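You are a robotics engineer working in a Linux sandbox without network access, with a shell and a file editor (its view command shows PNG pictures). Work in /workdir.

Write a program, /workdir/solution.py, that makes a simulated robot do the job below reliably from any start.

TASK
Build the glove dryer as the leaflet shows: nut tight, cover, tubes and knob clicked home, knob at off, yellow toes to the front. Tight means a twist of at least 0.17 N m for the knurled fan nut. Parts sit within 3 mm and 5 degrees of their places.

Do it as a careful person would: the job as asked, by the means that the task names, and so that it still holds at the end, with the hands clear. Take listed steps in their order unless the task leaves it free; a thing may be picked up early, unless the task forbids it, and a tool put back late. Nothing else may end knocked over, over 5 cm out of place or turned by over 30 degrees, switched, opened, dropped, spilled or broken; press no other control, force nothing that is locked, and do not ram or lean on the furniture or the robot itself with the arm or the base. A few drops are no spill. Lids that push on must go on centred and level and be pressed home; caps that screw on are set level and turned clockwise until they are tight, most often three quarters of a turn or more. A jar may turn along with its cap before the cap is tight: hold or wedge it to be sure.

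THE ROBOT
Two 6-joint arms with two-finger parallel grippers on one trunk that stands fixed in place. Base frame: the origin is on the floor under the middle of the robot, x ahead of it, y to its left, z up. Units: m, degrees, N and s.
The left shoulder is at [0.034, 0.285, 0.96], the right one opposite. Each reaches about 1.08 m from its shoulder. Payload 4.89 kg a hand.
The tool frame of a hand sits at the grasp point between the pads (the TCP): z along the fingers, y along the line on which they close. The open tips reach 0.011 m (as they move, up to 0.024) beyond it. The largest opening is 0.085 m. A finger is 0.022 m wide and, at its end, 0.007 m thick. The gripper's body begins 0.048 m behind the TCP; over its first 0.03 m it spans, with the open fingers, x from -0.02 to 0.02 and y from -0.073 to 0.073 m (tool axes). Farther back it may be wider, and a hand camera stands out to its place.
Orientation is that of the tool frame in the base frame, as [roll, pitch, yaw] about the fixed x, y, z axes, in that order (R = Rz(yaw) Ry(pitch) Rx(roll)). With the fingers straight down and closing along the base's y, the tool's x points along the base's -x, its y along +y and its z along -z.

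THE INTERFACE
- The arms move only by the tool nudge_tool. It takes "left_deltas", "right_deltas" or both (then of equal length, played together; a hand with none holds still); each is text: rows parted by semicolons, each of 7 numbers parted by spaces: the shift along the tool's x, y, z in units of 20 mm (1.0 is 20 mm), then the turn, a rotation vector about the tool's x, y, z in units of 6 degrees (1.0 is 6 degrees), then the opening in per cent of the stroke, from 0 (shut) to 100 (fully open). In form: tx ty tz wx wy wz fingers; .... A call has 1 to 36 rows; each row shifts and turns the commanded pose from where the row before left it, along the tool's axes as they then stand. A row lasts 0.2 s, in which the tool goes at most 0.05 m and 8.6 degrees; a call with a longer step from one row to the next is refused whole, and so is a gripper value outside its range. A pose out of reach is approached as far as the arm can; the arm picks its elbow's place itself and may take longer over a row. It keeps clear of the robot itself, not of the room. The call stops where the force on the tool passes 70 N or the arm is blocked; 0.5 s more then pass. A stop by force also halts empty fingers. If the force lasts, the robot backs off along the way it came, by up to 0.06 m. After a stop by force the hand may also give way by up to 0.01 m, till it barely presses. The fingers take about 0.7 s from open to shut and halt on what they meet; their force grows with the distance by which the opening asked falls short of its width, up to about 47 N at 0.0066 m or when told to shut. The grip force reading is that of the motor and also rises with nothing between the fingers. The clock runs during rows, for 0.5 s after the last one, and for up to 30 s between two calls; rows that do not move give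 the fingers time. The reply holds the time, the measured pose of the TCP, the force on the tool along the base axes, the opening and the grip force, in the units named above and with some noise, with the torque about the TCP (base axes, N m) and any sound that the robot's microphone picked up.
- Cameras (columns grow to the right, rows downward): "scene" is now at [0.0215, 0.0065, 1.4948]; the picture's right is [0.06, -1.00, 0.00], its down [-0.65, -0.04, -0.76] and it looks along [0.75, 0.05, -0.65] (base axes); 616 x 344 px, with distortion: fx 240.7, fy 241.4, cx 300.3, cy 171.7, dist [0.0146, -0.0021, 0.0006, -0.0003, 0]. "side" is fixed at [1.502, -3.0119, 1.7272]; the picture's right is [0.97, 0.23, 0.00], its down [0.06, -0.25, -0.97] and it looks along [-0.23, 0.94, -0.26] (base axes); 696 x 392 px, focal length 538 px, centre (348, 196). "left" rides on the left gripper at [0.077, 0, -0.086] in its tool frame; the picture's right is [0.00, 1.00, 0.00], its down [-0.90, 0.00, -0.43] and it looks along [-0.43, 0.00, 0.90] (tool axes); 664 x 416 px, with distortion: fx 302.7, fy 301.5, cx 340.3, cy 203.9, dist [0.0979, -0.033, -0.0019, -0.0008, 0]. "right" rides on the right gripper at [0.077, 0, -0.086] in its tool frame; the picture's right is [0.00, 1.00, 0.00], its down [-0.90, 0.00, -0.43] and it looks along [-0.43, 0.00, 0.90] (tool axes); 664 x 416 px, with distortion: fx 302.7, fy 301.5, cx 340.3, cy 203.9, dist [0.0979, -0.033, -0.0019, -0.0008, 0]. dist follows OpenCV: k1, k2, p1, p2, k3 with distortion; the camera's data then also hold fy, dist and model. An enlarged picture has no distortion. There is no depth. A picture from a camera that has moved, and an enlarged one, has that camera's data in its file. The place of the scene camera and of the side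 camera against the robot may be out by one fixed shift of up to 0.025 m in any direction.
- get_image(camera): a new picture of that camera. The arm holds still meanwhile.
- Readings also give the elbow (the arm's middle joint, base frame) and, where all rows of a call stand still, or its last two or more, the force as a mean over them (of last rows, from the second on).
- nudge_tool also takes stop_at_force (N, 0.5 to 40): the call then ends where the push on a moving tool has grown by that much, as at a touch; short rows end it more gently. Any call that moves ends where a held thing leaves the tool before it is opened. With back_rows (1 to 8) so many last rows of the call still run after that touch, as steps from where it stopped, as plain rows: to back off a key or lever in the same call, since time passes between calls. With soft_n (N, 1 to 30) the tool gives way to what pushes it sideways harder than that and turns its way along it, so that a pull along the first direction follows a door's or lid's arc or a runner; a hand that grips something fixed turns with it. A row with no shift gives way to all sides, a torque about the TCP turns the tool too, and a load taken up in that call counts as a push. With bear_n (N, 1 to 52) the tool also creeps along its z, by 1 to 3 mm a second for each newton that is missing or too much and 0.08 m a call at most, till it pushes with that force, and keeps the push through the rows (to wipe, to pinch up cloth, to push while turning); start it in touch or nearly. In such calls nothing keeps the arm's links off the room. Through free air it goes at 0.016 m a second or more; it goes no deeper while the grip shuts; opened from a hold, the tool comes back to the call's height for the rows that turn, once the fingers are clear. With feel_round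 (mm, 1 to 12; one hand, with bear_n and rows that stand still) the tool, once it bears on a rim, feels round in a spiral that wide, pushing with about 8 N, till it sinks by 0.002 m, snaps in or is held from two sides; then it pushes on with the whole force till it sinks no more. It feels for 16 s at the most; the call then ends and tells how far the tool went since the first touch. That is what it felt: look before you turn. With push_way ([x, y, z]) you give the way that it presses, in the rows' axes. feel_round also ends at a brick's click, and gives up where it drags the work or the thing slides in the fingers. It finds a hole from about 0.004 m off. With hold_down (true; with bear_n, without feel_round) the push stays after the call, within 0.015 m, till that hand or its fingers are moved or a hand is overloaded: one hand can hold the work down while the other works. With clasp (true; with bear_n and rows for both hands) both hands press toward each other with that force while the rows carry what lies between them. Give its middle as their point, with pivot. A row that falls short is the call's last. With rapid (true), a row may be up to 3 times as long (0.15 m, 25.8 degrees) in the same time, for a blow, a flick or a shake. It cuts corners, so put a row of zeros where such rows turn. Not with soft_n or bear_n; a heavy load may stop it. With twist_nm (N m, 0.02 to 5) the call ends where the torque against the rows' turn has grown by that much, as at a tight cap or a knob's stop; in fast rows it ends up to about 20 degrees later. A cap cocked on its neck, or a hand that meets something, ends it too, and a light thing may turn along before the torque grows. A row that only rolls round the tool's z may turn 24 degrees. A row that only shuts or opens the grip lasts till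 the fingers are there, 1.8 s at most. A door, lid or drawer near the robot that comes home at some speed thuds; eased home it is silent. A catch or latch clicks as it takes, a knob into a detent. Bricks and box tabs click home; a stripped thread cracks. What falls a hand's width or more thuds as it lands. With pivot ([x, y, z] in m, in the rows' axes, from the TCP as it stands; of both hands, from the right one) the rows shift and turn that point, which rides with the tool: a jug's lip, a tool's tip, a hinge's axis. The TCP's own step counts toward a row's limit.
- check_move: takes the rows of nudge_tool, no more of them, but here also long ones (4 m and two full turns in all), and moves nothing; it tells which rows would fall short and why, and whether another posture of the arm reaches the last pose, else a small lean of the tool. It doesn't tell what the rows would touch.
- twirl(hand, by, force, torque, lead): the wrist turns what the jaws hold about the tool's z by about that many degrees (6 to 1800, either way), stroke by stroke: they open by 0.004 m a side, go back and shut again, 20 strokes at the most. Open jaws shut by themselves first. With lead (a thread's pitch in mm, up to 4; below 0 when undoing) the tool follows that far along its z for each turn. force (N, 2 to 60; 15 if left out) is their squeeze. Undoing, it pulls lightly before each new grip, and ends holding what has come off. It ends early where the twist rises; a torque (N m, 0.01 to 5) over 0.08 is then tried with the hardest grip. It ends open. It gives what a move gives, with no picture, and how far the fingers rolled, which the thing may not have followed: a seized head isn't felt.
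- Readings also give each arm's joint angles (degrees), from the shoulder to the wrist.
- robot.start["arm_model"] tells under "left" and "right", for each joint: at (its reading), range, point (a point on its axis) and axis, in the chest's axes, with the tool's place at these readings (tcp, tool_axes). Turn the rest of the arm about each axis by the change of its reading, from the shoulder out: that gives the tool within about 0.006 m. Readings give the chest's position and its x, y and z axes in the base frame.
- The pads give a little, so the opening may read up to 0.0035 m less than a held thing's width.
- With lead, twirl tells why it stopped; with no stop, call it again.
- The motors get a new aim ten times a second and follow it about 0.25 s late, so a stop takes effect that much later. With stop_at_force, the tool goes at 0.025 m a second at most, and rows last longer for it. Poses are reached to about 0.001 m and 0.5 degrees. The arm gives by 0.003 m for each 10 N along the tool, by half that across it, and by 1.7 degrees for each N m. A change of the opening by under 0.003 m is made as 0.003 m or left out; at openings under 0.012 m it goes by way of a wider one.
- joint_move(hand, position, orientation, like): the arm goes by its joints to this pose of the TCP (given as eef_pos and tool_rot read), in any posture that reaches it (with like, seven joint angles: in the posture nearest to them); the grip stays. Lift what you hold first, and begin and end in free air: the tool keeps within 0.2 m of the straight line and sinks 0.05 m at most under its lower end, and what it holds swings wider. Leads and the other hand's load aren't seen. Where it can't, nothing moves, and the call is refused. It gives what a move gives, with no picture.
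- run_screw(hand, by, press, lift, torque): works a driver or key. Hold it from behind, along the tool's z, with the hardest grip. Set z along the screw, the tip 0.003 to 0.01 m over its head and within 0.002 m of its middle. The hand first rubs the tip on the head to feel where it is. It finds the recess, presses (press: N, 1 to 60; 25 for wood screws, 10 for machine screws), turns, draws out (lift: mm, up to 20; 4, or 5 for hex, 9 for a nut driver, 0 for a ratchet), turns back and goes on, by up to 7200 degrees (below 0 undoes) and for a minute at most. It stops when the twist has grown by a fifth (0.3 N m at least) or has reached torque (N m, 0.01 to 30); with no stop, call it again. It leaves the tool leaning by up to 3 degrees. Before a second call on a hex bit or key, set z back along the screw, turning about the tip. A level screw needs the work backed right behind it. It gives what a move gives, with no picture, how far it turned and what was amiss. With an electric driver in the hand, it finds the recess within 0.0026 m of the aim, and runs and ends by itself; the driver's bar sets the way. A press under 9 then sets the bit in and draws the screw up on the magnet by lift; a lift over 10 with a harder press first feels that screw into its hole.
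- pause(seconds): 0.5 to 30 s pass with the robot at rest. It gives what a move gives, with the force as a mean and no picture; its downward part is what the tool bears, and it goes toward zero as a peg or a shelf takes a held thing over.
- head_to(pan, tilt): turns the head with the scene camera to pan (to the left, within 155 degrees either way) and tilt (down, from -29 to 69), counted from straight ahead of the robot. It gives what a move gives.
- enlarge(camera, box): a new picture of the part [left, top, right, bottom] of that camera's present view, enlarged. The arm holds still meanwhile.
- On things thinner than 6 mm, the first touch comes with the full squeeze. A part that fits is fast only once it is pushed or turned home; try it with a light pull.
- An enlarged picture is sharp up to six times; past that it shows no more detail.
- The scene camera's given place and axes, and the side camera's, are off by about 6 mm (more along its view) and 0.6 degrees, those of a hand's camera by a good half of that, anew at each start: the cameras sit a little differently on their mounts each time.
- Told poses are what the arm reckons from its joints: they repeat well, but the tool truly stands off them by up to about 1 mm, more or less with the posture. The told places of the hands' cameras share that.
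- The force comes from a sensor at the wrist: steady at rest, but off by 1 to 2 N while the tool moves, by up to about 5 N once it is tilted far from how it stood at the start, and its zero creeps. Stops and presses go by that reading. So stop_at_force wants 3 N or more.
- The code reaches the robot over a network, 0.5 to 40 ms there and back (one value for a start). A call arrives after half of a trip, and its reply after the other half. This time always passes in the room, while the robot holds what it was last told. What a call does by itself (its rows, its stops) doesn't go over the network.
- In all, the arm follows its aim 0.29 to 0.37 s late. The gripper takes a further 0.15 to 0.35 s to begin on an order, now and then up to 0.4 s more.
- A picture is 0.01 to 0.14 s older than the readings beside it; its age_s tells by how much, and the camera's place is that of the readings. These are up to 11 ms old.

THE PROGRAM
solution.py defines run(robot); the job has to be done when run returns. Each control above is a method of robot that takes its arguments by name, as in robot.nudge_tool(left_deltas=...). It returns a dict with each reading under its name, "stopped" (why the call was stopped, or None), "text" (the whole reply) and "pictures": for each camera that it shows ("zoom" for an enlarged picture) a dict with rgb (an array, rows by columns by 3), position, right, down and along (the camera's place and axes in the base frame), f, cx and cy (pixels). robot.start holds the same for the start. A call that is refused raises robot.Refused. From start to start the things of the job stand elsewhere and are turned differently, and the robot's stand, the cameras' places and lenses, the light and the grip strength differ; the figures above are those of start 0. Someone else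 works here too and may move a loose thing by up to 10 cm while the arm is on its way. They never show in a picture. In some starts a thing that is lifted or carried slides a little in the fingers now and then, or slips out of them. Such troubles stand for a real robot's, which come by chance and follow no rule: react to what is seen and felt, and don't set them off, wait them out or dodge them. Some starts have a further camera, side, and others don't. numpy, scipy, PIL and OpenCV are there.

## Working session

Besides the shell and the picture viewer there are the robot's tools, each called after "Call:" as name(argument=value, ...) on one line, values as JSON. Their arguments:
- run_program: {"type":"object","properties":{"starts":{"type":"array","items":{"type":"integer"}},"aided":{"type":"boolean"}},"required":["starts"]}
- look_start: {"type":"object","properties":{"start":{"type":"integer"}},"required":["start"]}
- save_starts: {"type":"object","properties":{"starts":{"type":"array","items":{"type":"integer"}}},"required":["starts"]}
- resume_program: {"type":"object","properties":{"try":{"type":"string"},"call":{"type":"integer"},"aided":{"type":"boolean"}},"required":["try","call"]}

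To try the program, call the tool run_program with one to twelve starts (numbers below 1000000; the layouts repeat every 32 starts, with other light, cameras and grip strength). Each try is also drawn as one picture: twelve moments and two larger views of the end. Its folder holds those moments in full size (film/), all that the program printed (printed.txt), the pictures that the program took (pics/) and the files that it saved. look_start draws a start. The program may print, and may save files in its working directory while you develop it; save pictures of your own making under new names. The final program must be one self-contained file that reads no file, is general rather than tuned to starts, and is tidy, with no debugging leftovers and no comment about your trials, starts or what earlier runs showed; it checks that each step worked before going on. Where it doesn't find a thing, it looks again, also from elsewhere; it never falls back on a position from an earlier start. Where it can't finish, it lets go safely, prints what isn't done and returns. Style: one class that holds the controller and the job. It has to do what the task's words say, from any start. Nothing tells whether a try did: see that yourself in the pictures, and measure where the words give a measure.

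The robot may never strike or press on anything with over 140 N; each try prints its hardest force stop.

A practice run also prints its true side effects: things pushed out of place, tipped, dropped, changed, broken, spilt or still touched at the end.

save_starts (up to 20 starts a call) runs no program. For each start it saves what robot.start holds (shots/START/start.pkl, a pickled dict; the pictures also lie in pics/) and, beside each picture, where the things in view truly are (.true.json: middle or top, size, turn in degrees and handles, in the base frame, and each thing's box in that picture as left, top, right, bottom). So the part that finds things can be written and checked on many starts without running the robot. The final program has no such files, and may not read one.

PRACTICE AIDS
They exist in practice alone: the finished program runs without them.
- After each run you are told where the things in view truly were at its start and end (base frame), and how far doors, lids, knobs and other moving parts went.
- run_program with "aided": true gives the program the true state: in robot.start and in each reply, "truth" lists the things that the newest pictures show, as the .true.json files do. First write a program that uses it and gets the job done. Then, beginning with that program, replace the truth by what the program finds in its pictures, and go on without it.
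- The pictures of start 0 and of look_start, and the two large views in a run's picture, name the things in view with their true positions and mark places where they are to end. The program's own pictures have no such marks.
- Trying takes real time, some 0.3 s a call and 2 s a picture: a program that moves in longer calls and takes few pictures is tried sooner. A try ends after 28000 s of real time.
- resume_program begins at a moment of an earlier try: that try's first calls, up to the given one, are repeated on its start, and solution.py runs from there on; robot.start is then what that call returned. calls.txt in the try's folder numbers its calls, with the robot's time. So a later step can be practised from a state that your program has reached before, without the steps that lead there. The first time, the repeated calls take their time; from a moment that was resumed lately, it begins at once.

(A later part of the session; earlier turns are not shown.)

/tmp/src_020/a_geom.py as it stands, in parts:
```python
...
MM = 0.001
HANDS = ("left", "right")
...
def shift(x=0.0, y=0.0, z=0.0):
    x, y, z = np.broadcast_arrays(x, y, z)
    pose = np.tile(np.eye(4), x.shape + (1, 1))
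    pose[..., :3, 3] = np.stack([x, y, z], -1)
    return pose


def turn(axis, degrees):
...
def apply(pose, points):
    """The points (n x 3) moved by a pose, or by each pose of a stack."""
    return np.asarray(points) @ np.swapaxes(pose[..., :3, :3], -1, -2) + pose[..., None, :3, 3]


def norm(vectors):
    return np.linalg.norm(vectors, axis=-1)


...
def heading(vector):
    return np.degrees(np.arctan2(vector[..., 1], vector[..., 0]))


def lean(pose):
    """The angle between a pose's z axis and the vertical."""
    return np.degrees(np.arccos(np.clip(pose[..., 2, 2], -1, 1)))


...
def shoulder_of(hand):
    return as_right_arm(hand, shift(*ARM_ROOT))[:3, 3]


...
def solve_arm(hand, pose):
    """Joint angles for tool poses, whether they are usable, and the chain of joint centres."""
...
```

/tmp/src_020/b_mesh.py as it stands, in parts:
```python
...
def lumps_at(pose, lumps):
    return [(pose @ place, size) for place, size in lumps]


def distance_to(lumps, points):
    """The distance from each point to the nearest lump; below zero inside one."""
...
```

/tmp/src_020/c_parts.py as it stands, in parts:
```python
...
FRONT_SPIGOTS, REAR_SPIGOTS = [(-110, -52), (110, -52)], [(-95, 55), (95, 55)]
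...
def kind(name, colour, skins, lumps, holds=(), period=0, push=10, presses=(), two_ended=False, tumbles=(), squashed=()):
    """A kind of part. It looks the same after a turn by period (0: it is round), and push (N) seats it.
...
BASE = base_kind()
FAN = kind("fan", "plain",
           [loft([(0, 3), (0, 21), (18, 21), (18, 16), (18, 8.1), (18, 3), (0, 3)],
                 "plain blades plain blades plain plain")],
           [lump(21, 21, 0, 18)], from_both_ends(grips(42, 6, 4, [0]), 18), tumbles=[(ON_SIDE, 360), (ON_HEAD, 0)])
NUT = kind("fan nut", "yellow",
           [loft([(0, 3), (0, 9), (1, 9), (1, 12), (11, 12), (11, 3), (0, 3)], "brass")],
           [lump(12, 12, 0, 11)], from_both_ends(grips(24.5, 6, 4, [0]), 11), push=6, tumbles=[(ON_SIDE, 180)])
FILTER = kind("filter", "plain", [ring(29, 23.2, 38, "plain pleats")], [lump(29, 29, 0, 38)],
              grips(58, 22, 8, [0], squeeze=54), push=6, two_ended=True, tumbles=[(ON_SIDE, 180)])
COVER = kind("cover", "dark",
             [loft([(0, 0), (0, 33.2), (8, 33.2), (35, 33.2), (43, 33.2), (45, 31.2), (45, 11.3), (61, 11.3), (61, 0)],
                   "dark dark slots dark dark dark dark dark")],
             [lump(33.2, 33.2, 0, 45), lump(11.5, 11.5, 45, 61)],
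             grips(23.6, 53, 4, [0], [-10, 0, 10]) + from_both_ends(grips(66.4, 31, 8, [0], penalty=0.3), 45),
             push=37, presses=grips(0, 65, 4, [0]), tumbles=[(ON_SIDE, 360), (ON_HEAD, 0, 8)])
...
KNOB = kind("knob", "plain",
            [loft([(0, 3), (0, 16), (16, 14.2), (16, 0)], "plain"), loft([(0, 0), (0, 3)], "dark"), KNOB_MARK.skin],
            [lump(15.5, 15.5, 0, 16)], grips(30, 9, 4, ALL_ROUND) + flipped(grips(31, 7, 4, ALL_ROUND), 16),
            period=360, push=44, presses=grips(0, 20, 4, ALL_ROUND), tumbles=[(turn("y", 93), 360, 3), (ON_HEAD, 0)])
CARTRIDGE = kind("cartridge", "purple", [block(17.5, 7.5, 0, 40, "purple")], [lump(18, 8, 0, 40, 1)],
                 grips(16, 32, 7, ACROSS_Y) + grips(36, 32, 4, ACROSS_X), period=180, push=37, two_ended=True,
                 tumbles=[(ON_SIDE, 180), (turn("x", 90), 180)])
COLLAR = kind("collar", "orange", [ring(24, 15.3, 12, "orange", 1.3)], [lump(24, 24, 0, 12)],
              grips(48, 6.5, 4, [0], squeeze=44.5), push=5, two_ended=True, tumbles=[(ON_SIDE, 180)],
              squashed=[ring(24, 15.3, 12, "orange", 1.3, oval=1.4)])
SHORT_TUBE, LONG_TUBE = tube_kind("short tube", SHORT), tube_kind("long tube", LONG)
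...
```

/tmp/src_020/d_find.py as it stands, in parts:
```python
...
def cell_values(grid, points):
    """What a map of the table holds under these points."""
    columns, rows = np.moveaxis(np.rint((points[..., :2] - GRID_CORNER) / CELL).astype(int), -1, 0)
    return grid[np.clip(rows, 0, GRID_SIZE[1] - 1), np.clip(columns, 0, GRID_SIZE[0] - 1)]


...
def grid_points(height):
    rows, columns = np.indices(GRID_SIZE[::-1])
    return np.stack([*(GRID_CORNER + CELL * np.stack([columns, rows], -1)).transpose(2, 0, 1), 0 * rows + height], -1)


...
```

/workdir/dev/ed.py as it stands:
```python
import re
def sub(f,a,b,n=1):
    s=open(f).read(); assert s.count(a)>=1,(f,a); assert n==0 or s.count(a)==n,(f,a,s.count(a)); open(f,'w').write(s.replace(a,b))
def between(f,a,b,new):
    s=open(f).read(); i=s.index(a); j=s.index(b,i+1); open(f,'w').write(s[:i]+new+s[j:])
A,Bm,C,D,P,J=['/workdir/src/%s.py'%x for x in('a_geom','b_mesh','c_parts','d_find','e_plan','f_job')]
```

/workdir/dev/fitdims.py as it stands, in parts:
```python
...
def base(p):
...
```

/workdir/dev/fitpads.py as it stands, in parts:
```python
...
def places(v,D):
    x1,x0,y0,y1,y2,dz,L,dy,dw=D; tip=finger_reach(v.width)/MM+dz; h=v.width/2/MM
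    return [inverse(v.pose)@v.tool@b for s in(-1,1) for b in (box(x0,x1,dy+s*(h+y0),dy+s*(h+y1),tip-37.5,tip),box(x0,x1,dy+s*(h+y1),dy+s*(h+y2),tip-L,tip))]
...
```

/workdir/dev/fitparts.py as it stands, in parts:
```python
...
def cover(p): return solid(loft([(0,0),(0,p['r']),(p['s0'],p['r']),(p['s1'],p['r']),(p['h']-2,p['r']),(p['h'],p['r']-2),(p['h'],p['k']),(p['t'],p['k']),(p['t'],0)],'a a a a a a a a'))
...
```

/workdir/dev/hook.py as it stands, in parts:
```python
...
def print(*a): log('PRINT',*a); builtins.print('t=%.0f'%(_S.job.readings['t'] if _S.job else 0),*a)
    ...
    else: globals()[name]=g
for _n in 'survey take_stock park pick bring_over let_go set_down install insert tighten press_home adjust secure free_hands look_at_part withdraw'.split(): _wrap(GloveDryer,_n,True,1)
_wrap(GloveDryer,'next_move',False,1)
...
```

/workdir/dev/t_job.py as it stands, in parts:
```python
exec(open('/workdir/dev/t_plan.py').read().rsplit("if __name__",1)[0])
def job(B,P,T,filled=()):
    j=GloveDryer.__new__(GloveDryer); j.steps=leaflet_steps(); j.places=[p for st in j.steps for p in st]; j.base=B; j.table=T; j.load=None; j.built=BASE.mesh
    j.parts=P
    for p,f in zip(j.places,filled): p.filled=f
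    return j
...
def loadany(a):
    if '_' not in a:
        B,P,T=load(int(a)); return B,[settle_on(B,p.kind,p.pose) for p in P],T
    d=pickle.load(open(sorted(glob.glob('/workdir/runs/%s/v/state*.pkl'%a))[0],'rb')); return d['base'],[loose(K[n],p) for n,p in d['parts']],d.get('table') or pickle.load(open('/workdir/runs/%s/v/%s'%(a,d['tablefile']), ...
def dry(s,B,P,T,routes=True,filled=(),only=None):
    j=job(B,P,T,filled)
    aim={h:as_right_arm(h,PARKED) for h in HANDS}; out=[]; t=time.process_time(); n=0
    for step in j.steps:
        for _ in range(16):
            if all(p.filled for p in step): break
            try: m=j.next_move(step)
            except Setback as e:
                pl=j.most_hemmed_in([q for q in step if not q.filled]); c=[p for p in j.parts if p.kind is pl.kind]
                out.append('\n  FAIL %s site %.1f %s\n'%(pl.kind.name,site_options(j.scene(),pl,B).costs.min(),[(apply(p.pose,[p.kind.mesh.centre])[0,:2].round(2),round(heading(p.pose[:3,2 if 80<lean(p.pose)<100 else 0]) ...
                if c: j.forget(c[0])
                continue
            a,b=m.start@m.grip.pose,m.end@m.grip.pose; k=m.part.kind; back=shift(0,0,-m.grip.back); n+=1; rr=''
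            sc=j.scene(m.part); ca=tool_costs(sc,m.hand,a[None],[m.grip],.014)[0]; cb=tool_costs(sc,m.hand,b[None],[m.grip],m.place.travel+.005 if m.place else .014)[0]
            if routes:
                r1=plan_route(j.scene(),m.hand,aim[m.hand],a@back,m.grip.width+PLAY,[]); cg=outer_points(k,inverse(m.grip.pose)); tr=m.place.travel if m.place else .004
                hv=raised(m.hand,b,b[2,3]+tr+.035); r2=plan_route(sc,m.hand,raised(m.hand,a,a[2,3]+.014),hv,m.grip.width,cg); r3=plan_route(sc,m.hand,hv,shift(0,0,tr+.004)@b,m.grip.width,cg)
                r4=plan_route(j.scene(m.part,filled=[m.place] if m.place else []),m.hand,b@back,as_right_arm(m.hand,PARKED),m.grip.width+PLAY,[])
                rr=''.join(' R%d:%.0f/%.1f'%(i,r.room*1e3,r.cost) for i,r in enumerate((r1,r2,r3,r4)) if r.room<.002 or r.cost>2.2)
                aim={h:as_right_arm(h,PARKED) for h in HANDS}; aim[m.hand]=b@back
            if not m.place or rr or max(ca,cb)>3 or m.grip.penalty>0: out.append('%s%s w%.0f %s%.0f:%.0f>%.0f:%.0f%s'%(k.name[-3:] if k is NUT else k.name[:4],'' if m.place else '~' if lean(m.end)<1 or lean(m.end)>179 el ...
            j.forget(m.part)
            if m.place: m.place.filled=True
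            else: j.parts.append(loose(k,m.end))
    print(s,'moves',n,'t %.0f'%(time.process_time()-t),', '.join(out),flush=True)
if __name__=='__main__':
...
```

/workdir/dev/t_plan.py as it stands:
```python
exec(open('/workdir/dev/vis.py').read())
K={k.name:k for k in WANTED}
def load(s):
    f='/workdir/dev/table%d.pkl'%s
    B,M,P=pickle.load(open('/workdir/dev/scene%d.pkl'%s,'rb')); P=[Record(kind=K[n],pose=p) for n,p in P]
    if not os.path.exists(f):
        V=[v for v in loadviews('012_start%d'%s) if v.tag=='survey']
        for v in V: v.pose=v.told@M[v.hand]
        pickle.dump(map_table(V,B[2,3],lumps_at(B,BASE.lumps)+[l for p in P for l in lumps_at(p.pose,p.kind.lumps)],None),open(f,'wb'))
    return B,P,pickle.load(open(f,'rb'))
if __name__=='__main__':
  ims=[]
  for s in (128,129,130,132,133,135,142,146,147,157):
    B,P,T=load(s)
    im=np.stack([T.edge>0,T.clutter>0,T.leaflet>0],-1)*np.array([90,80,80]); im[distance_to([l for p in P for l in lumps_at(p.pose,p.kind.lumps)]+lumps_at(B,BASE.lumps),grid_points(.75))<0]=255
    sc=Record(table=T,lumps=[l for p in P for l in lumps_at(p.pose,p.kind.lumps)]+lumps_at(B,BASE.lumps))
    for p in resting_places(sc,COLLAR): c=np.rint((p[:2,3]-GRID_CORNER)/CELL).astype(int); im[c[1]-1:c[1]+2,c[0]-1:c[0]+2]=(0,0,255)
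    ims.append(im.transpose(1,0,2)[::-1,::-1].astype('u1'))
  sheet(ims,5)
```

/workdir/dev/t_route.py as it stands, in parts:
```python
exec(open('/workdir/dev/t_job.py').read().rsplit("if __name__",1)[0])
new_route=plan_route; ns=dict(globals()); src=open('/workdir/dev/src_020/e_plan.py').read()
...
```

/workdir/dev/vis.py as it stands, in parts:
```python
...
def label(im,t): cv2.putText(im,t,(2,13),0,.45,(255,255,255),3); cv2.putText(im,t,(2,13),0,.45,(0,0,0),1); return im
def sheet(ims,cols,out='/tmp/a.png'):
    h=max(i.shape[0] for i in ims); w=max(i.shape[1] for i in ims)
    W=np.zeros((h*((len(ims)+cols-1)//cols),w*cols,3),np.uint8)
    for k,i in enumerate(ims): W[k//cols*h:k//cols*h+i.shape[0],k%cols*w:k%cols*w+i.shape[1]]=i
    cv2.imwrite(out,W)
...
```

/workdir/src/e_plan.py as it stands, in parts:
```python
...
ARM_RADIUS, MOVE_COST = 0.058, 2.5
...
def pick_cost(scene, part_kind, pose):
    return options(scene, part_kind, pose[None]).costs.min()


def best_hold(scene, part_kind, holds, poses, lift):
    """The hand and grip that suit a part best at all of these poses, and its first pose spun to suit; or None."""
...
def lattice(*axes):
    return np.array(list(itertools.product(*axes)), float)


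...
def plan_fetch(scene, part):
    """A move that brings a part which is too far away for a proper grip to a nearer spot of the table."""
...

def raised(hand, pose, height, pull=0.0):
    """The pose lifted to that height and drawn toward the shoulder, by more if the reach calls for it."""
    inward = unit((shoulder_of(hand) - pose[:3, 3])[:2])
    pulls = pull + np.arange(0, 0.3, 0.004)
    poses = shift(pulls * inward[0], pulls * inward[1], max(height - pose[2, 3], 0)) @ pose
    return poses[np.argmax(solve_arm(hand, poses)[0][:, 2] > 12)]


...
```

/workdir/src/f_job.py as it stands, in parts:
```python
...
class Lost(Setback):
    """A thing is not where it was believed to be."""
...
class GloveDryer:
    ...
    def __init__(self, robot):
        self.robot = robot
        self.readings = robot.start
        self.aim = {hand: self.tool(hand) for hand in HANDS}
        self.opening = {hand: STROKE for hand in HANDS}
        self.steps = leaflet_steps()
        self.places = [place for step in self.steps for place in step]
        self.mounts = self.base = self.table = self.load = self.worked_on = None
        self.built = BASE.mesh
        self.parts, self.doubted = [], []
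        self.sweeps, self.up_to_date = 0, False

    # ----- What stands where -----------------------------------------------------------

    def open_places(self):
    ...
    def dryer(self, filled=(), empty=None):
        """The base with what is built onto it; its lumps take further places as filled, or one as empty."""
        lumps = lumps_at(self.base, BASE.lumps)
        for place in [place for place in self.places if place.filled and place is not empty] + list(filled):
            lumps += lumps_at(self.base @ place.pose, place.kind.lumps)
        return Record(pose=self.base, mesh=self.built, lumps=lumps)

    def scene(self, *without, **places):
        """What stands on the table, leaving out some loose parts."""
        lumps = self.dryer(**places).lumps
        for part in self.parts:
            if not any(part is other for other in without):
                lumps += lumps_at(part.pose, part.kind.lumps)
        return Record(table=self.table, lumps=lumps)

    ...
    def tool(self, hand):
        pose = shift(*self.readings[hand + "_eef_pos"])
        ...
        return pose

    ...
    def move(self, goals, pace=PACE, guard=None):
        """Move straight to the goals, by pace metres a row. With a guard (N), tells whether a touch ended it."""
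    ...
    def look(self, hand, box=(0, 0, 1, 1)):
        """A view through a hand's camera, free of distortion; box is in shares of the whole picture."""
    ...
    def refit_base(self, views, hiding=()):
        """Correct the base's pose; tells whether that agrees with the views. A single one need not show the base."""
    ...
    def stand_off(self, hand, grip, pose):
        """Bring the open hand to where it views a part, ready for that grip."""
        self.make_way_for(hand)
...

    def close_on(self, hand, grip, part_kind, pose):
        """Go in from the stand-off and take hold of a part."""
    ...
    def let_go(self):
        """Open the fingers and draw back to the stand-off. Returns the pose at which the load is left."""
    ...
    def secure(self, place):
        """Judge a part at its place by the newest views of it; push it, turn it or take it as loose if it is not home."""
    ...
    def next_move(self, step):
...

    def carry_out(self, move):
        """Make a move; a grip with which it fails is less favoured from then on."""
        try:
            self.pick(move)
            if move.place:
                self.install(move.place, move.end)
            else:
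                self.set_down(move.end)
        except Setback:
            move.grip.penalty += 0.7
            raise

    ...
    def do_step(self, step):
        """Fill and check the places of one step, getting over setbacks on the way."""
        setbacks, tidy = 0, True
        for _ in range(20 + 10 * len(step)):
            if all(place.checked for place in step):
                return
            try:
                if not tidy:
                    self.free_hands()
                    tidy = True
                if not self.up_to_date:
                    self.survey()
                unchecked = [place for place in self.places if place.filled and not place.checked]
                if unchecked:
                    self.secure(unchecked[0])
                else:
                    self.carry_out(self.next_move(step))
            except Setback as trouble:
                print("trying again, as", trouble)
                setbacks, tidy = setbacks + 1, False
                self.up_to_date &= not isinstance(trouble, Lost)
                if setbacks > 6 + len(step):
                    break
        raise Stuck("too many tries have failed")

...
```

```bash
cat /tmp/d1 /tmp/d2 | cut -c1-330
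```

```text
020_start192 moves 23 t 42 coll~ w48 L0:0>0:0, coll~ w48 L0:0>0:0, long~ w36 L40:1>50:2, shor~ w36 L0:0>0:0, glov w17 R0:0>0:0 R1:14/2.8, glov w17 R0:2>0:0 R1:9/2.7, boot w43 R20:0>20:0 R1:3/6.0, boot~ w43 L0:0>0:0, boot w43 R10:0>10:0 R1:14/3.9
020_start193 moves 19 t 42 glov w17 R20:0>20:0 R1:14/2.5, glov w44 L40:1>40:1, boot~ w43 R0:0>0:0, boot w43 R20:0>20:0 R1:14/2.5
020_start195 moves 19 t 40 long w36 R40:2>50:2 R1:14/2.5, shor w36 L40:1>50:2 R1:14/2.3, boot w43 R20:0>20:1 R1:3/5.0, boot~ w43 L0:0>0:0, boot w43 R10:0>10:0 R1:14/2.7
020_start196 moves 21 t 42 coll~ w48 L0:0>0:0, long_ w36 L20:2>20:0, shor w36 L42:2>50:2, glov w17 R0:0>0:0 R1:14/2.2, glov w54 L30:1>30:1, boot w43 R30:1>30:1 R1:14/3.2, boot~ w43 L0:0>0:0, boot w43 R10:0>10:0 R1:14/2.4
020_start197 moves 21 t 41 fan w42 L30:5>30:1, coll~ w48 L20:0>20:0, long_ w36 R15:1>0:0 R1:15/2.3, long w36 R40:1>50:2 R1:14/2.3, glov w17 R10:0>10:0 R1:14/2.9, glov~ w17 L0:0>0:0, boot w43 R30:1>30:1 R1:14/2.6, boot w43 R10:0>10:0 R1:4/2.9
020_start198 moves 21 t 45 coll~ w48 L20:0>20:0, shor~ w36 L30:1>30:1, glov w54 R30:1>30:1 R1:14/3.2, boot w41 R10:0>10:0 R1:14/3.5, boot~ w43 L30:1>30:1, boot w43 R0:0>0:0 R1:14/2.3
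018_start135 moves 24 t 53 boot~ w42 R34:2>34:1 R1:3/2.5, coll~ w48 L0:0>0:0, long~ w36 L30:1>30:1, shor w36 L30:1>60:3, glov w17 R0:0>0:0 R1:14/2.4, glov~ w17 L0:0>0:0, glov w17 R0:0>0:0 R1:14/2.3, boot~ w43 R0:0>0:0, boot~ w41 L0:0>0:0, boot w43 R10:0>10:0 R1:14/2.6
019_start168 moves 22 t 55 coll~ w48 L0:0>0:0, shor_ w36 L18:1>10:0, long w36 R20:0>20:0 R1:14/2.2, long w36 L10:0>80:5 R1:14/2.5, glov w54 R20:0>20:0 R1:14/2.9, glov~ w54 L20:0>20:0, glov w17 R10:0>10:0 R1:14/3.0, boot w43 R0:0>0:0 R1:14/2.3, boot~ w41 L0:0>0:0, boot w43 R0:0>0:0 R1:14/2.9
019_start169 moves 22 t 45 knob w30 R0:0>0:0 R1:14/2.9, coll~ w48 L0:0>0:0, shor_ w36 L15:0>0:0, shor w36 R40:1>50:2 R1:14/2.6, long w36 L40:1>40:1 R1:14/2.9, glov w17 R20:0>20:2 R1:14/4.1, glov~ w54 L20:0>20:0, glov w17 R0:0>0:0 R1:14/4.3, boot w43 R0:0>0:0 R1:3/4.2, boot~ w43 L0:0>0:0, boot w43 R0:0>0:0 R1:14/3.7
017_start138 moves 21 t 49 boot~ w41 R40:3>40:1, shor w36 L52:2>40:1, glov~ w17 L20:1>20:0, boot~ w43 L0:0>0:0
020_start203 moves 22 t 60 fan~ w41 R27:4>27:1, coll~ w48 L0:0>0:0, coll w48 L30:5>30:1 R1:11/3.1, long_ w36 R15:6>0:0 R1:5/4.3, long w36 R40:1>50:2 R1:14/2.9, shor w36 R25:1>70:4, glov w17 R0:0>0:0 R1:14/2.5, glov w17 R10:1>10:0 R1:14/2.5, boot~ w43 L10:0>10:0, boot w43 R0:3>0:0 R1:8/2.9
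018_start140 moves 23 t 43 coll~ w48 L0:0>0:0, long w36 R30:1>30:1 R1:14/2.3, long~ w36 L0:0>0:0, shor w36 R33:1>60:3 R1:15/2.5, glov w17 R0:0>0:0 R1:14/2.3, glov~ w17 L0:0>0:0, boot~ w43 R10:0>10:0 R1:4/2.4, boot w43 R20:0>20:1 R1:14/2.5, boot~ w43 L0:1>0:0, boot w43 R10:0>10:0 R1:14/2.9
018_start141 moves 22 t 65 long_ w35 R32:5>32:1 R1:14/3.1, coll~ w48 L0:0>0:0, glov~ w17 L0:0>0:0, boot w43 R20:1>20:1 R1:4/4.1, boot~ w43 L0:0>0:0, boot w43 R10:0>10:0 R1:14/2.4
018_start143 moves 22 t 44 long w36 R20:0>20:0 R1:14/2.2, long~ w36 L40:1>50:2, shor_ w36 L15:0>0:0, glov w17 R0:0>0:0 R1:14/2.3, glov~ w17 L20:1>20:0, boot w43 R20:0>20:0 R1:14/2.8, boot~ w43 L0:0>0:0, boot w43 R10:0>10:0 R1:14/3.2
018_start144 moves 22 t 44 coll w48 R10:0>10:0 R1:14/2.7, coll~ w48 L0:0>0:0 R1:14/5.6, long w36 R30:1>30:1 R1:14/2.3, long_ w36 L0:0>0:0, glov~ w17 L10:0>10:0, boot w43 R30:1>30:1 R1:14/3.2, boot~ w70 L30:1>30:1 R1:14/3.7, boot w43 R10:0>10:0 R1:14/2.5
019_start177 moves 22 t 46 coll~ w48 L0:0>0:0, long_ w36 L0:0>0:0, shor w36 L33:1>60:3, glov~ w44 L40:1>40:1, boot w43 R20:0>20:0 R1:14/2.5, boot~ w43 L0:0>0:0
018_start146 moves 23 t 53 long~ w36 R0:0>0:0 R1:14/2.3, boot~ w64 R44:6>44:2, cart~ w16 R20:2>20:0, long~ w36 L40:1>50:2, shor w36 L42:2>50:2 R1:15/2.3, glov w17 R0:0>0:0 R1:14/2.9, glov w54 R10:0>10:0 R1:14/2.5, boot~ w43 L0:0>0:0, boot w43 R10:0>10:0 R1:14/2.3
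020_start211 moves 23 t 47 coll~ w48 L0:0>0:0, long~ w36 L30:5>60:3, shor_ w36 R15:0>0:0, glov w17 R0:0>0:0 R1:14/2.3, boot~ w43 R0:0>0:0, boot w43 R20:0>20:0 R1:14/2.3, boot~ w43 L0:0>0:0, boot w43 R10:0>10:0 R1:14/3.1
019_start180 moves 20 t 37 coll w48 R20:2>20:0 R1:14/2.9, coll~ w48 L0:1>0:0 R1:12/3.7, shor_ w36 L0:0>0:0, boot w41 L20:0>20:1, boot w43 R10:1>10:0 R1:14/3.9
017_start149 moves 21 t 50 coll~ w48 L0:0>0:0, shor_ w36 L15:0>0:0, long w36 L20:0>70:4, long w36 R20:2>70:4, glov w54 R20:0>20:0, glov w54 L30:1>30:1, boot~ w43 L10:0>10:0
018_start150 moves 21 t 48 cart w16 R40:7>40:2, long w36 R40:2>50:2 R1:14/2.2, long_ w36 L0:0>0:0, boot~ w43 R0:0>0:0 R1:14/2.4, boot~ w43 L0:0>0:0
018_start151 moves 22 t 54 boot~ w52 R42:3>42:1 R1:9/2.7, coll w48 R10:0>10:0 R1:14/2.4, coll w48 L40:2>40:2 R1:12/4.4, long_ w36 R15:0>0:0, shor_ w36 L0:0>0:0, boot~ w43 L0:0>0:0, boot w43 R10:0>10:0 R1:14/2.4
019_start184 moves 20 t 33 long_ w36 L15:0>0:0, glov w17 R10:0>10:0 R1:14/2.4, boot w43 R20:1>20:2 R1:3/3.9, boot~ w43 L0:0>0:0, boot w43 R10:0>10:1 R1:14/2.9
019_start185 moves 22 t 43 filt~ w58 L0:0>0:0, long~ w36 L20:1>20:0, shor~ w36 L0:0>0:0, glov w54 L20:0>20:0, boot w43 R20:1>20:2 R1:3/2.9, boot~ w43 L10:0>10:0, boot w43 R20:0>20:0 R1:14/2.8
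018_start154 moves 21 t 38 glov~ w44 L42:2>42:1 R1:14/2.6, cart~ w16 R10:1>10:0, shor_ w36 L15:0>0:0, glov w17 R0:0>0:0 R1:14/2.4, boot w43 R10:0>10:0 R1:4/3.7
019_start187 moves 19 t 45 boot w43 R40:2>40:2 R1:14/3.2, boot~ w44 L20:3>20:0 R1:14/3.5
020_start220 moves 22 t 55 filt~ w58 L0:0>0:0 R1:14/2.9, coll~ w48 L0:0>0:0, coll w48 L60:11>60:4 R1:3/7.3, long~ w36 L20:0>20:0, shor w36 L40:1>50:2 R1:14/2.4, glov w17 R0:0>0:0 R1:14/2.3, glov~ w17 L0:0>0:0, glov w17 R0:0>0:0 R1:14/3.0, boot w43 R20:0>20:0 R1:14/3.1, boot w43 R10:0>10:0 R1:14/4.1
020_start221 moves 22 t 54 coll w48 R30:1>30:2 R1:14/2.2, coll~ w48 L0:0>0:0, coll~ w48 L0:0>0:0, shor w36 R52:2>40:1, long w36 R40:3>50:2, long_ w36 R15:1>0:0, glov w44 R40:2>40:6, boot w44 R40:1>40:1 R1:3/3.3, boot~ w43 L0:0>0:0, boot w43 R0:0>0:0 R1:14/2.4
019_start190 moves 19 t 40 long_ w36 L15:0>0:0, shor w36 L33:1>60:3, boot w41 R20:4>20:0 R1:4/2.9
017_start159 moves 20 t 48 long w36 R30:1>60:3, glov~ w44 L40:6>40:1, boot~ w43 R20:2>20:0
```

```bash
cd /workdir && ls shots/2/pics runs | grep -v "^0[01][0-9]_start[^1]" | grep "130\|png\|start2$\|34\|66\|98"; cat > /tmp/x.py <<'E'
exec(open('/workdir/dev/t_job.py').read().rsplit("if __name__",1)[0])
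B,P,T=loadany('130')
print('base',B[:3,3],heading(B[:3,0]))
im=np.full((900,1300,3),255,np.uint8)
def px(p): return (int(650-p[1]*1000),int(1300-p[0]*1000))
g=grid_points(0)
for a,col in((T.edge>0,(220,240,255)),(T.leaflet<0,(255,220,220)),(T.clutter<0,(200,200,200))):
    for p in g[a]: cv2.circle(im,px(p),3,col,-1)
for k,pose in [(BASE,B)]+[(p.kind,p.pose) for p in P]:
    pts=np.array([px(p) for p in apply(pose,k.mesh.corners)]); cv2.polylines(im,[cv2.convexHull(pts)],True,(0,0,0),1); c=apply(pose,[k.mesh.centre])[0]; cv2.putText(im,k.name,px(c),0,.4,(0,0,200),1)
    print(k.name,c.round(3),round(lean(pose)),round(heading(pose[:3,2])))
for x,y in FRONT_SPIGOTS+REAR_SPIGOTS: cv2.circle(im,px(apply(B,[[x*MM,y*MM,0]])[0]),15,(0,120,0),1)
for h in HANDS:
    for r in(1.0,1.05,1.1): cv2.circle(im,px(shoulder_of(h)),int(r*1000),(255,0,0),1)
cv2.imwrite('/tmp/a.png',im)
E
python3 /tmp/x.py
```

```text
012_start130
016_start134
020_start198
000_left.png
000_right.png
000_scene.png
000_side.png
base [ 0.8818 -0.2146  0.7412] -45.05506029023965
base [ 0.882 -0.215  0.788] 0 116
fan [ 0.759 -0.365  0.75 ] 0 165
boot nozzle [ 0.999 -0.422  0.771] 0 -63
collar [ 0.556 -0.141  0.747] 0 -135
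glove nozzle [ 0.912 -0.517  0.783] 0 147
long tube [ 1.105 -0.256  0.759] 90 127
short tube [ 0.773 -0.052  0.759] 90 52
knob [ 0.731 -0.283  0.749] 0 74
boot nozzle [0.42  0.14  0.771] 0 -49
collar [0.601 0.014 0.747] 0 172
collar [0.751 0.072 0.747] 0 164
glove nozzle [0.866 0.03  0.783] 0 3
filter [0.457 0.018 0.76 ] 0 -70
fan nut [ 0.654 -0.301  0.747] 0 -59
cover [ 0.851 -0.429  0.772] 0 9
short tube [ 0.537 -0.038  0.759] 90 136
cartridge [ 0.689 -0.04   0.761] 0 101
long tube [0.618 0.22  0.811] 0 141
collar [0.587 0.322 0.747] 0 166
```

View /tmp/a.png

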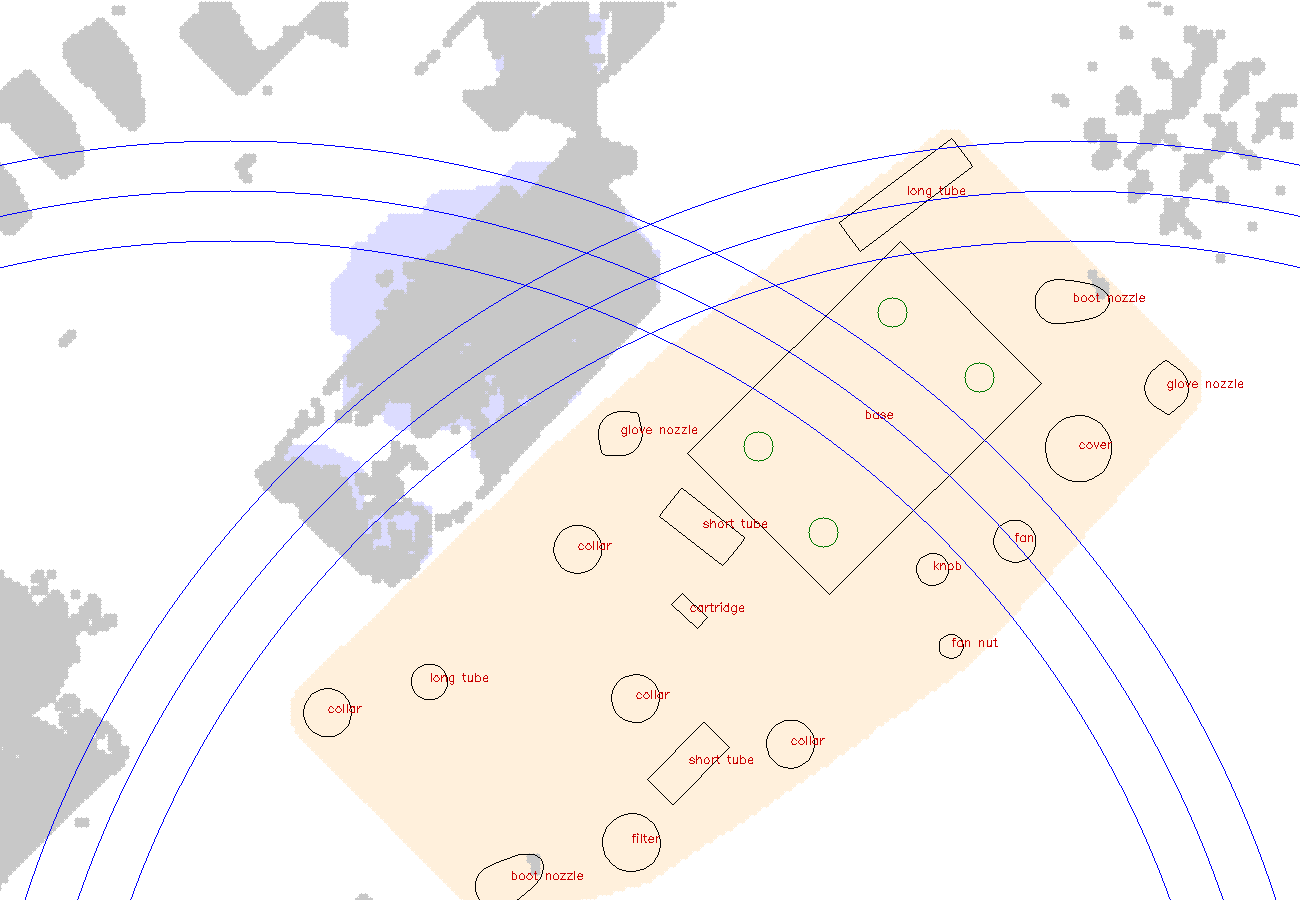

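```bash
cd /workdir && cat > /tmp/x.py <<'E'
exec(open('/workdir/dev/t_job.py').read().rsplit("if __name__",1)[0])
B,P,T=loadany('130')
P=[p for p in P if p.kind not in (FAN,NUT,FILTER,COVER,KNOB,CARTRIDGE)]
j=job(B,P,T,[True]*6)
tube=[p for p in P if p.kind is LONG_TUBE and lean(p.pose)>45][0]
def show(tag):
    t=time.process_time(); m=plan_fetch(j.scene(tube),tube)
    room=min(distance_to(lumps_at(j.base,BASE.lumps[:1]),apply(p.pose,p.kind.mesh.corners)).min() for p in P)
    c=apply(j.base,BASE.mesh.corners); e=cell_values(T.edge,c).min()
    print(tag,'room %.0f edge %.0f'%(room*1e3,e*1e3),'cost %.1f'%m.cost,*(['effort %.1f pen %.1f'%(m.effort,m.grip.penalty),m.grip.way,np.round(m.grip.tip,3),'w%.0f/%.0f'%(m.grip.width*1e3,m.grip.opening*1e3),(m.start@m.grip.pose)[:3,3].round(3),'elbow %.0f'%solve_arm(m.hand,m.start@m.grip.pose)[0][2]] if np.isfinite(m.cost) else []),'%.1fs'%(time.process_time()-t),flush=True)
j.base=shift(0,0,-1)@B; show('none')
for d in (.045,.08,.12):
    for h in (-135,-90,-45,0):
        j.base=B@shift(d*np.cos(np.radians(h)),d*np.sin(np.radians(h))); show((d,h))
j.base=B
pl=j.places[5]; print(best_hold(j.scene(empty=pl),CARTRIDGE,CARTRIDGE.grips,[B@pl.pose,B@shift(0,-.12)@pl.pose],0) is not None)
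E
python3 /tmp/x.py
```

```text
none room 940 edge 64 cost 12.2 effort 5.9 pen 4.1 (np.float64(-23.0), np.float64(39.0), np.float64(202.0)) [-0.039 -0.016] w36/66 [ 1.067 -0.214  0.771] elbow 19 1.1s
(0.045, -135) room -13 edge 99 cost inf 0.6s
(0.045, -90) room 19 edge 87 cost inf 0.7s
(0.045, -45) room 15 edge 87 cost inf 0.6s
(0.045, 0) room 2 edge 55 cost inf 0.6s
(0.08, -135) room -30 edge 70 cost 17.0 effort 10.9 pen 5.1 (np.float64(-30.0), np.float64(37.0), np.float64(193.0)) [-0.039 -0.022] w35/65 [ 1.065 -0.211  0.775] elbow 8 0.8s
(0.08, -90) room 19 edge 54 cost inf 0.6s
(0.08, -45) room -10 edge 62 cost inf 0.6s
(0.08, 0) room -29 edge 39 cost inf 0.6s
(0.12, -135) room -19 edge 38 cost 13.4 effort 7.3 pen 4.2 (np.float64(-23.0), np.float64(37.0), np.float64(202.0)) [-0.042 -0.018] w35/64 [ 1.065 -0.212  0.773] elbow 18 0.8s
(0.12, -90) room 29 edge 14 cost 19.8 effort 13.7 pen 7.3 (np.float64(-30.0), np.float64(37.0), np.float64(202.0)) [-0.042 -0.028] w34/57 [ 1.062 -0.209  0.78 ] elbow 12 0.7s
(0.12, -45) room -29 edge 34 cost inf 0.6s
(0.12, 0) room -29 edge -4 cost inf 0.7s
True
```

```bash
cd /workdir && cat > /tmp/x.py <<'E'
exec(open('/workdir/dev/t_job.py').read().rsplit("if __name__",1)[0])
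B,P,T=loadany('130')
P=[p for p in P if p.kind not in (FAN,NUT,FILTER,COVER,KNOB,CARTRIDGE,COLLAR)]
j=job(B,P,T,[True]*10)
tube=[p for p in P if p.kind is LONG_TUBE and lean(p.pose)>45][0]
def show(tag):
    room=min((distance_to(lumps_at(j.base,BASE.lumps[:1]),apply(p.pose,p.kind.mesh.corners)).min(),p.kind.name) for p in P)
    c=apply(j.base,BASE.mesh.corners); e=cell_values(T.edge,c).min()
    m=plan_fetch(j.scene(tube),tube)
    print(tag,'room %.0f %s edge %.0f'%(room[0]*1e3,room[1],e*1e3),'cost %.1f'%m.cost,*(['effort %.1f pen %.1f'%(m.effort,m.grip.penalty),np.array(m.grip.way),np.round(m.grip.tip,3),'w%.0f/%.0f'%(m.grip.width*1e3,m.grip.opening*1e3),'elbow %.0f'%solve_arm(m.hand,m.start@m.grip.pose)[0][2]] if np.isfinite(m.cost) else []),flush=True)
for dy in (-.08,-.12,-.16,-.2):
    for dx in (0.04,0,-.02,-.04,-.08,-.12):
        j.base=B@shift(dx,dy); show((dx,dy))
for a in (-15,-30,-45):
  for dx,dy in((0,-.04),(0,-.08),(0,-.12),(-.04,-.08)):
        j.base=B@shift(dx,dy)@turn('z',a); show((dx,dy,a))
E
python3 /tmp/x.py
```

```text
(0.04, -0.08) room 7 boot nozzle edge 50 cost inf
(0, -0.08) room 19 short tube edge 54 cost inf
(-0.02, -0.08) room -1 short tube edge 56 cost 14.1 effort 8.0 pen 4.2 [-23.  37. 202.] [-0.042 -0.018] w35/64 elbow 18
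(-0.04, -0.08) room -20 short tube edge 51 cost 16.7 effort 10.6 pen 7.3 [-30.  37. 202.] [-0.042 -0.028] w34/57 elbow 12
(-0.08, -0.08) room -24 short tube edge 44 cost 13.8 effort 7.7 pen 4.2 [-23.  37. 202.] [-0.042 -0.018] w35/64 elbow 18
(-0.12, -0.08) room -24 short tube edge 38 cost 12.2 effort 6.1 pen 4.2 [-23.  37. 202.] [-0.042 -0.018] w35/64 elbow 18
(0.04, -0.12) room 7 boot nozzle edge 11 cost inf
(0, -0.12) room 29 short tube edge 14 cost 19.8 effort 13.7 pen 7.3 [-30.  37. 202.] [-0.042 -0.028] w34/57 elbow 12
(-0.02, -0.12) room 20 short tube edge 11 cost 18.1 effort 11.8 pen 7.6 [-23.  39. 202.] [-0.039 -0.028] w34/62 elbow 24
(-0.04, -0.12) room 18 short tube edge 13 cost 12.4 effort 6.3 pen 4.2 [-23.  37. 202.] [-0.042 -0.018] w35/64 elbow 18
(-0.08, -0.12) room 16 short tube edge 6 cost 12.3 effort 6.1 pen 4.2 [-23.  37. 202.] [-0.042 -0.018] w35/64 elbow 18
(-0.12, -0.12) room 16 short tube edge -4 cost 12.2 effort 5.9 pen 4.1 [-23.  39. 202.] [-0.039 -0.016] w36/66 elbow 19
(0.04, -0.16) room 8 boot nozzle edge -31 cost 14.6 effort 8.5 pen 5.2 [-23.  37. 202.] [-0.042 -0.022] w35/62 elbow 20
(0, -0.16) room 47 boot nozzle edge -28 cost 19.4 effort 13.3 pen 7.3 [-30.  37. 202.] [-0.042 -0.028] w34/57 elbow 12
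(-0.02, -0.16) room 60 short tube edge -30 cost 18.5 effort 12.4 pen 7.3 [-30.  37. 202.] [-0.042 -0.028] w34/57 elbow 12
(-0.04, -0.16) room 58 short tube edge -28 cost 12.3 effort 6.1 pen 4.2 [-23.  37. 202.] [-0.042 -0.018] w35/64 elbow 18
(-0.08, -0.16) room 56 short tube edge -34 cost 12.2 effort 6.1 pen 4.2 [-23.  37. 202.] [-0.042 -0.018] w35/64 elbow 18
(-0.12, -0.16) room 56 short tube edge -42 cost 12.2 effort 5.9 pen 4.1 [-23.  39. 202.] [-0.039 -0.016] w36/66 elbow 19
(0.04, -0.2) room 24 glove nozzle edge -70 cost 12.5 effort 6.4 pen 4.2 [-23.  37. 202.] [-0.042 -0.018] w35/64 elbow 18
(0, -0.2) room 63 boot nozzle edge -67 cost 12.4 effort 6.2 pen 4.2 [-23.  37. 202.] [-0.042 -0.018] w35/64 elbow 18
(-0.02, -0.2) room 80 boot nozzle edge -69 cost 12.2 effort 6.1 pen 4.2 [-23.  37. 202.] [-0.042 -0.018] w35/64 elbow 18
(-0.04, -0.2) room 97 short tube edge -66 cost 13.0 effort 6.8 pen 5.2 [-23.  37. 202.] [-0.042 -0.022] w35/62 elbow 20
(-0.08, -0.2) room 96 short tube edge -74 cost 12.2 effort 5.9 pen 4.1 [-23.  39. 202.] [-0.039 -0.016] w36/66 elbow 19
(-0.12, -0.2) room 58 short tube edge -81 cost 12.2 effort 5.9 pen 4.1 [-23.  39. 202.] [-0.039 -0.016] w36/66 elbow 19
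(0, -0.04, -15) room 24 short tube edge 57 cost 15.3 effort 9.1 pen 4.2 [-23.  37. 202.] [-0.042 -0.018] w35/64 elbow 18
(0, -0.08, -15) room 32 boot nozzle edge 18 cost inf
(0, -0.12, -15) room 28 boot nozzle edge -22 cost 19.8 effort 13.7 pen 7.3 [-30.  37. 202.] [-0.042 -0.028] w34/57 elbow 12
(-0.04, -0.08, -15) room -5 short tube edge 20 cost 14.2 effort 8.0 pen 4.2 [-23.  37. 202.] [-0.042 -0.018] w35/64 elbow 18
(0, -0.04, -30) room 16 short tube edge 37 cost 15.3 effort 9.1 pen 4.2 [-23.  37. 202.] [-0.042 -0.018] w35/64 elbow 18
(0, -0.08, -30) room 21 boot nozzle edge -6 cost inf
(0, -0.12, -30) room 46 boot nozzle edge -46 cost 19.8 effort 13.7 pen 7.3 [-30.  37. 202.] [-0.042 -0.028] w34/57 elbow 12
(-0.04, -0.08, -30) room 2 short tube edge -4 cost 12.9 effort 6.7 pen 4.2 [-23.  37. 202.] [-0.042 -0.018] w35/64 elbow 18
(0, -0.04, -45) room -2 short tube edge 22 cost 15.3 effort 9.1 pen 4.2 [-23.  37. 202.] [-0.042 -0.018] w35/64 elbow 18
(0, -0.08, -45) room 26 short tube edge -20 cost inf
(0, -0.12, -45) room 48 glove nozzle edge -58 cost 19.8 effort 13.7 pen 7.3 [-30.  37. 202.] [-0.042 -0.028] w34/57 elbow 12
(-0.04, -0.08, -45) room -2 short tube edge -17 cost 12.6 effort 6.4 pen 4.2 [-23.  37. 202.] [-0.042 -0.018] w35/64 elbow 18
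```

```bash
cd /workdir && python3 - <<'E'
exec(open('/workdir/dev/ed.py').read())
sub(P,'''def raised(hand, pose, height, pull=0.0):''','''def plan_slide(table, dryer, parts, part):
    """Two shifts of the dryer along its sides after which a part that it screens can be fetched; none if in vain."""
    points = np.concatenate([apply(other.pose, other.kind.mesh.corners) for other in parts])
    others = [entry for other in parts if other is not part for entry in lumps_at(other.pose, other.kind.lumps)]
    gap, best, least = min(distance_to(dryer.lumps[:1], points).min() - 1 * MM, 8 * MM), [], 17.0
    for x, y in sorted(lattice(*[np.arange(-4, 5) * 0.04] * 2), key=norm)[1:]:
        along, across = x * dryer.pose[:3, 0], y * dryer.pose[:3, 1]
        end, cost = shift(*along + across), 10 * (abs(x) + abs(y))
        corners = apply(end @ dryer.pose, BASE.mesh.corners)
        clear = [legs for legs in ([along, across], [across, along])
                 if distance_to(dryer.lumps[:1], points - np.cumsum(np.repeat(legs, 16, 0) / 16, 0)[:, None]).min() > gap]
        if (clear and cost + 3 + 2 * MOVE_COST < least
                and min(cell_values(table.edge, corners).min(), cell_values(table.leaflet, corners).min()) > 0):
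            cost += plan_fetch(Record(table=table, lumps=others + lumps_at(end, dryer.lumps)), part).cost
            if cost < least:
                best, least = clear[0], cost
    return best


def raised(hand, pose, height, pull=0.0):''')
sub(J,'''        self.sweeps, self.up_to_date = 0, False
''','''        self.sweeps, self.up_to_date = 0, False
        self.cover = next(place for place in self.places if place.kind is COVER)
        self.slides = [np.zeros(3)]
''')
sub(J,'''    def carry_out(self, move):''','''    def needed_slide(self, step):
        """Shifts of the dryer that bring a part within reach which it screens; in the last check, the one back."""
        if step is self.places:
            return [-sum(self.slides)] if norm(sum(self.slides)) > 0.02 else []
        alone = self.scene(*self.parts)
        for part in self.parts if self.cover.fast and len(self.slides) < 4 else ():
            if np.isinf(pick_cost(alone, part.kind, part.pose)) and np.isinf(plan_fetch(alone, part).cost):
                legs = plan_slide(self.table, self.dryer(), self.parts, part)
                if legs:
                    return legs
        return []

    def slide_dryer(self, legs):
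        """Take the dryer by its cover and slide it over the table."""
        hold = best_hold(self.scene(empty=self.cover), COVER, COVER.grips, [self.base @ self.cover.pose], 0)
        if not hold:
            raise Lost("the dryer cannot be taken hold of")
        hand, grip, pose = hold
        self.stand_off(hand, grip, pose)
        if not self.refit_base([self.look(hand)]):
            raise Lost("the base is not where it was")
        pose[:3, 3] = (self.base @ self.cover.pose)[:3, 3]
        self.close_on(hand, grip, COVER, pose)
        self.load.origin, self.up_to_date = None, False
        for leg in legs:
            start = self.tool(hand)
            blocked = self.move({hand: shift(*leg) @ self.aim[hand]}, 4 * MM, guard=35)
            self.slides.append((self.tool(hand) - start)[:3, 3] * [1, 1, 0])
            self.base = shift(*self.slides[-1]) @ self.base
            if blocked:
                raise Lost("the dryer does not slide")
        self.let_go()

    def carry_out(self, move):''')
sub(J,"len(self.slides) < 4 else","len(self.slides) < 6 else")
sub(J,'''                unchecked = [place for place in self.places if place.filled and not place.checked]
                if unchecked:
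                    self.secure(unchecked[0])
                else:
                    self.carry_out(self.next_move(step))
''','''                unchecked = [place for place in self.places if place.filled and not place.checked]
                legs = self.needed_slide(step) if step is self.places or not unchecked else []
                if legs:
                    self.slide_dryer(legs)
                elif unchecked:
                    self.secure(unchecked[0])
                else:
                    self.carry_out(self.next_move(step))
''')
sub('/workdir/dev/hook.py',"free_hands look_at_part withdraw'","free_hands look_at_part withdraw slide_dryer'")
sub('/workdir/dev/t_job.py',"j.built=BASE.mesh\n","j.built=BASE.mesh; j.cover=j.places[3]; j.slides=[np.zeros(3)]\n")
sub('/workdir/dev/t_job.py',"            try: m=j.next_move(step)\n","""            j.cover.fast=j.cover.filled; t0=time.process_time(); legs=j.needed_slide(step)
            if legs:
                out.append('SLIDE %s after %d (%.0fs)'%(np.round(legs,3).tolist(),sum(p.filled for p in j.places),time.process_time()-t0)); j.slides+=legs; B=j.base=shift(*sum(legs))@j.base; continue
            try: m=j.next_move(step)
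""")
sub('/workdir/dev/t_job.py',"    print(s,'moves'","    if len(j.slides)>1: out.append('BACK %s'%bool(best_hold(j.scene(empty=j.cover),COVER,COVER.grips,[j.base@j.cover.pose],0)))\n    print(s,'moves'")
sub('/workdir/dev/t_job.py',"r.room<.002 or r.cost>2.2","r.room<.002 or r.cost>6")
E
python3 dev/t_job.py 130
```

```text
130 moves 20 t 71 SLIDE [[-0.085, -0.085, 0.0], [-0.028, 0.028, -0.0]] after 6 (4s), boot~ w44 R20:0>20:0, long_ w35 R37:2>37:1, shor w36 R20:2>70:4, BACK True
```

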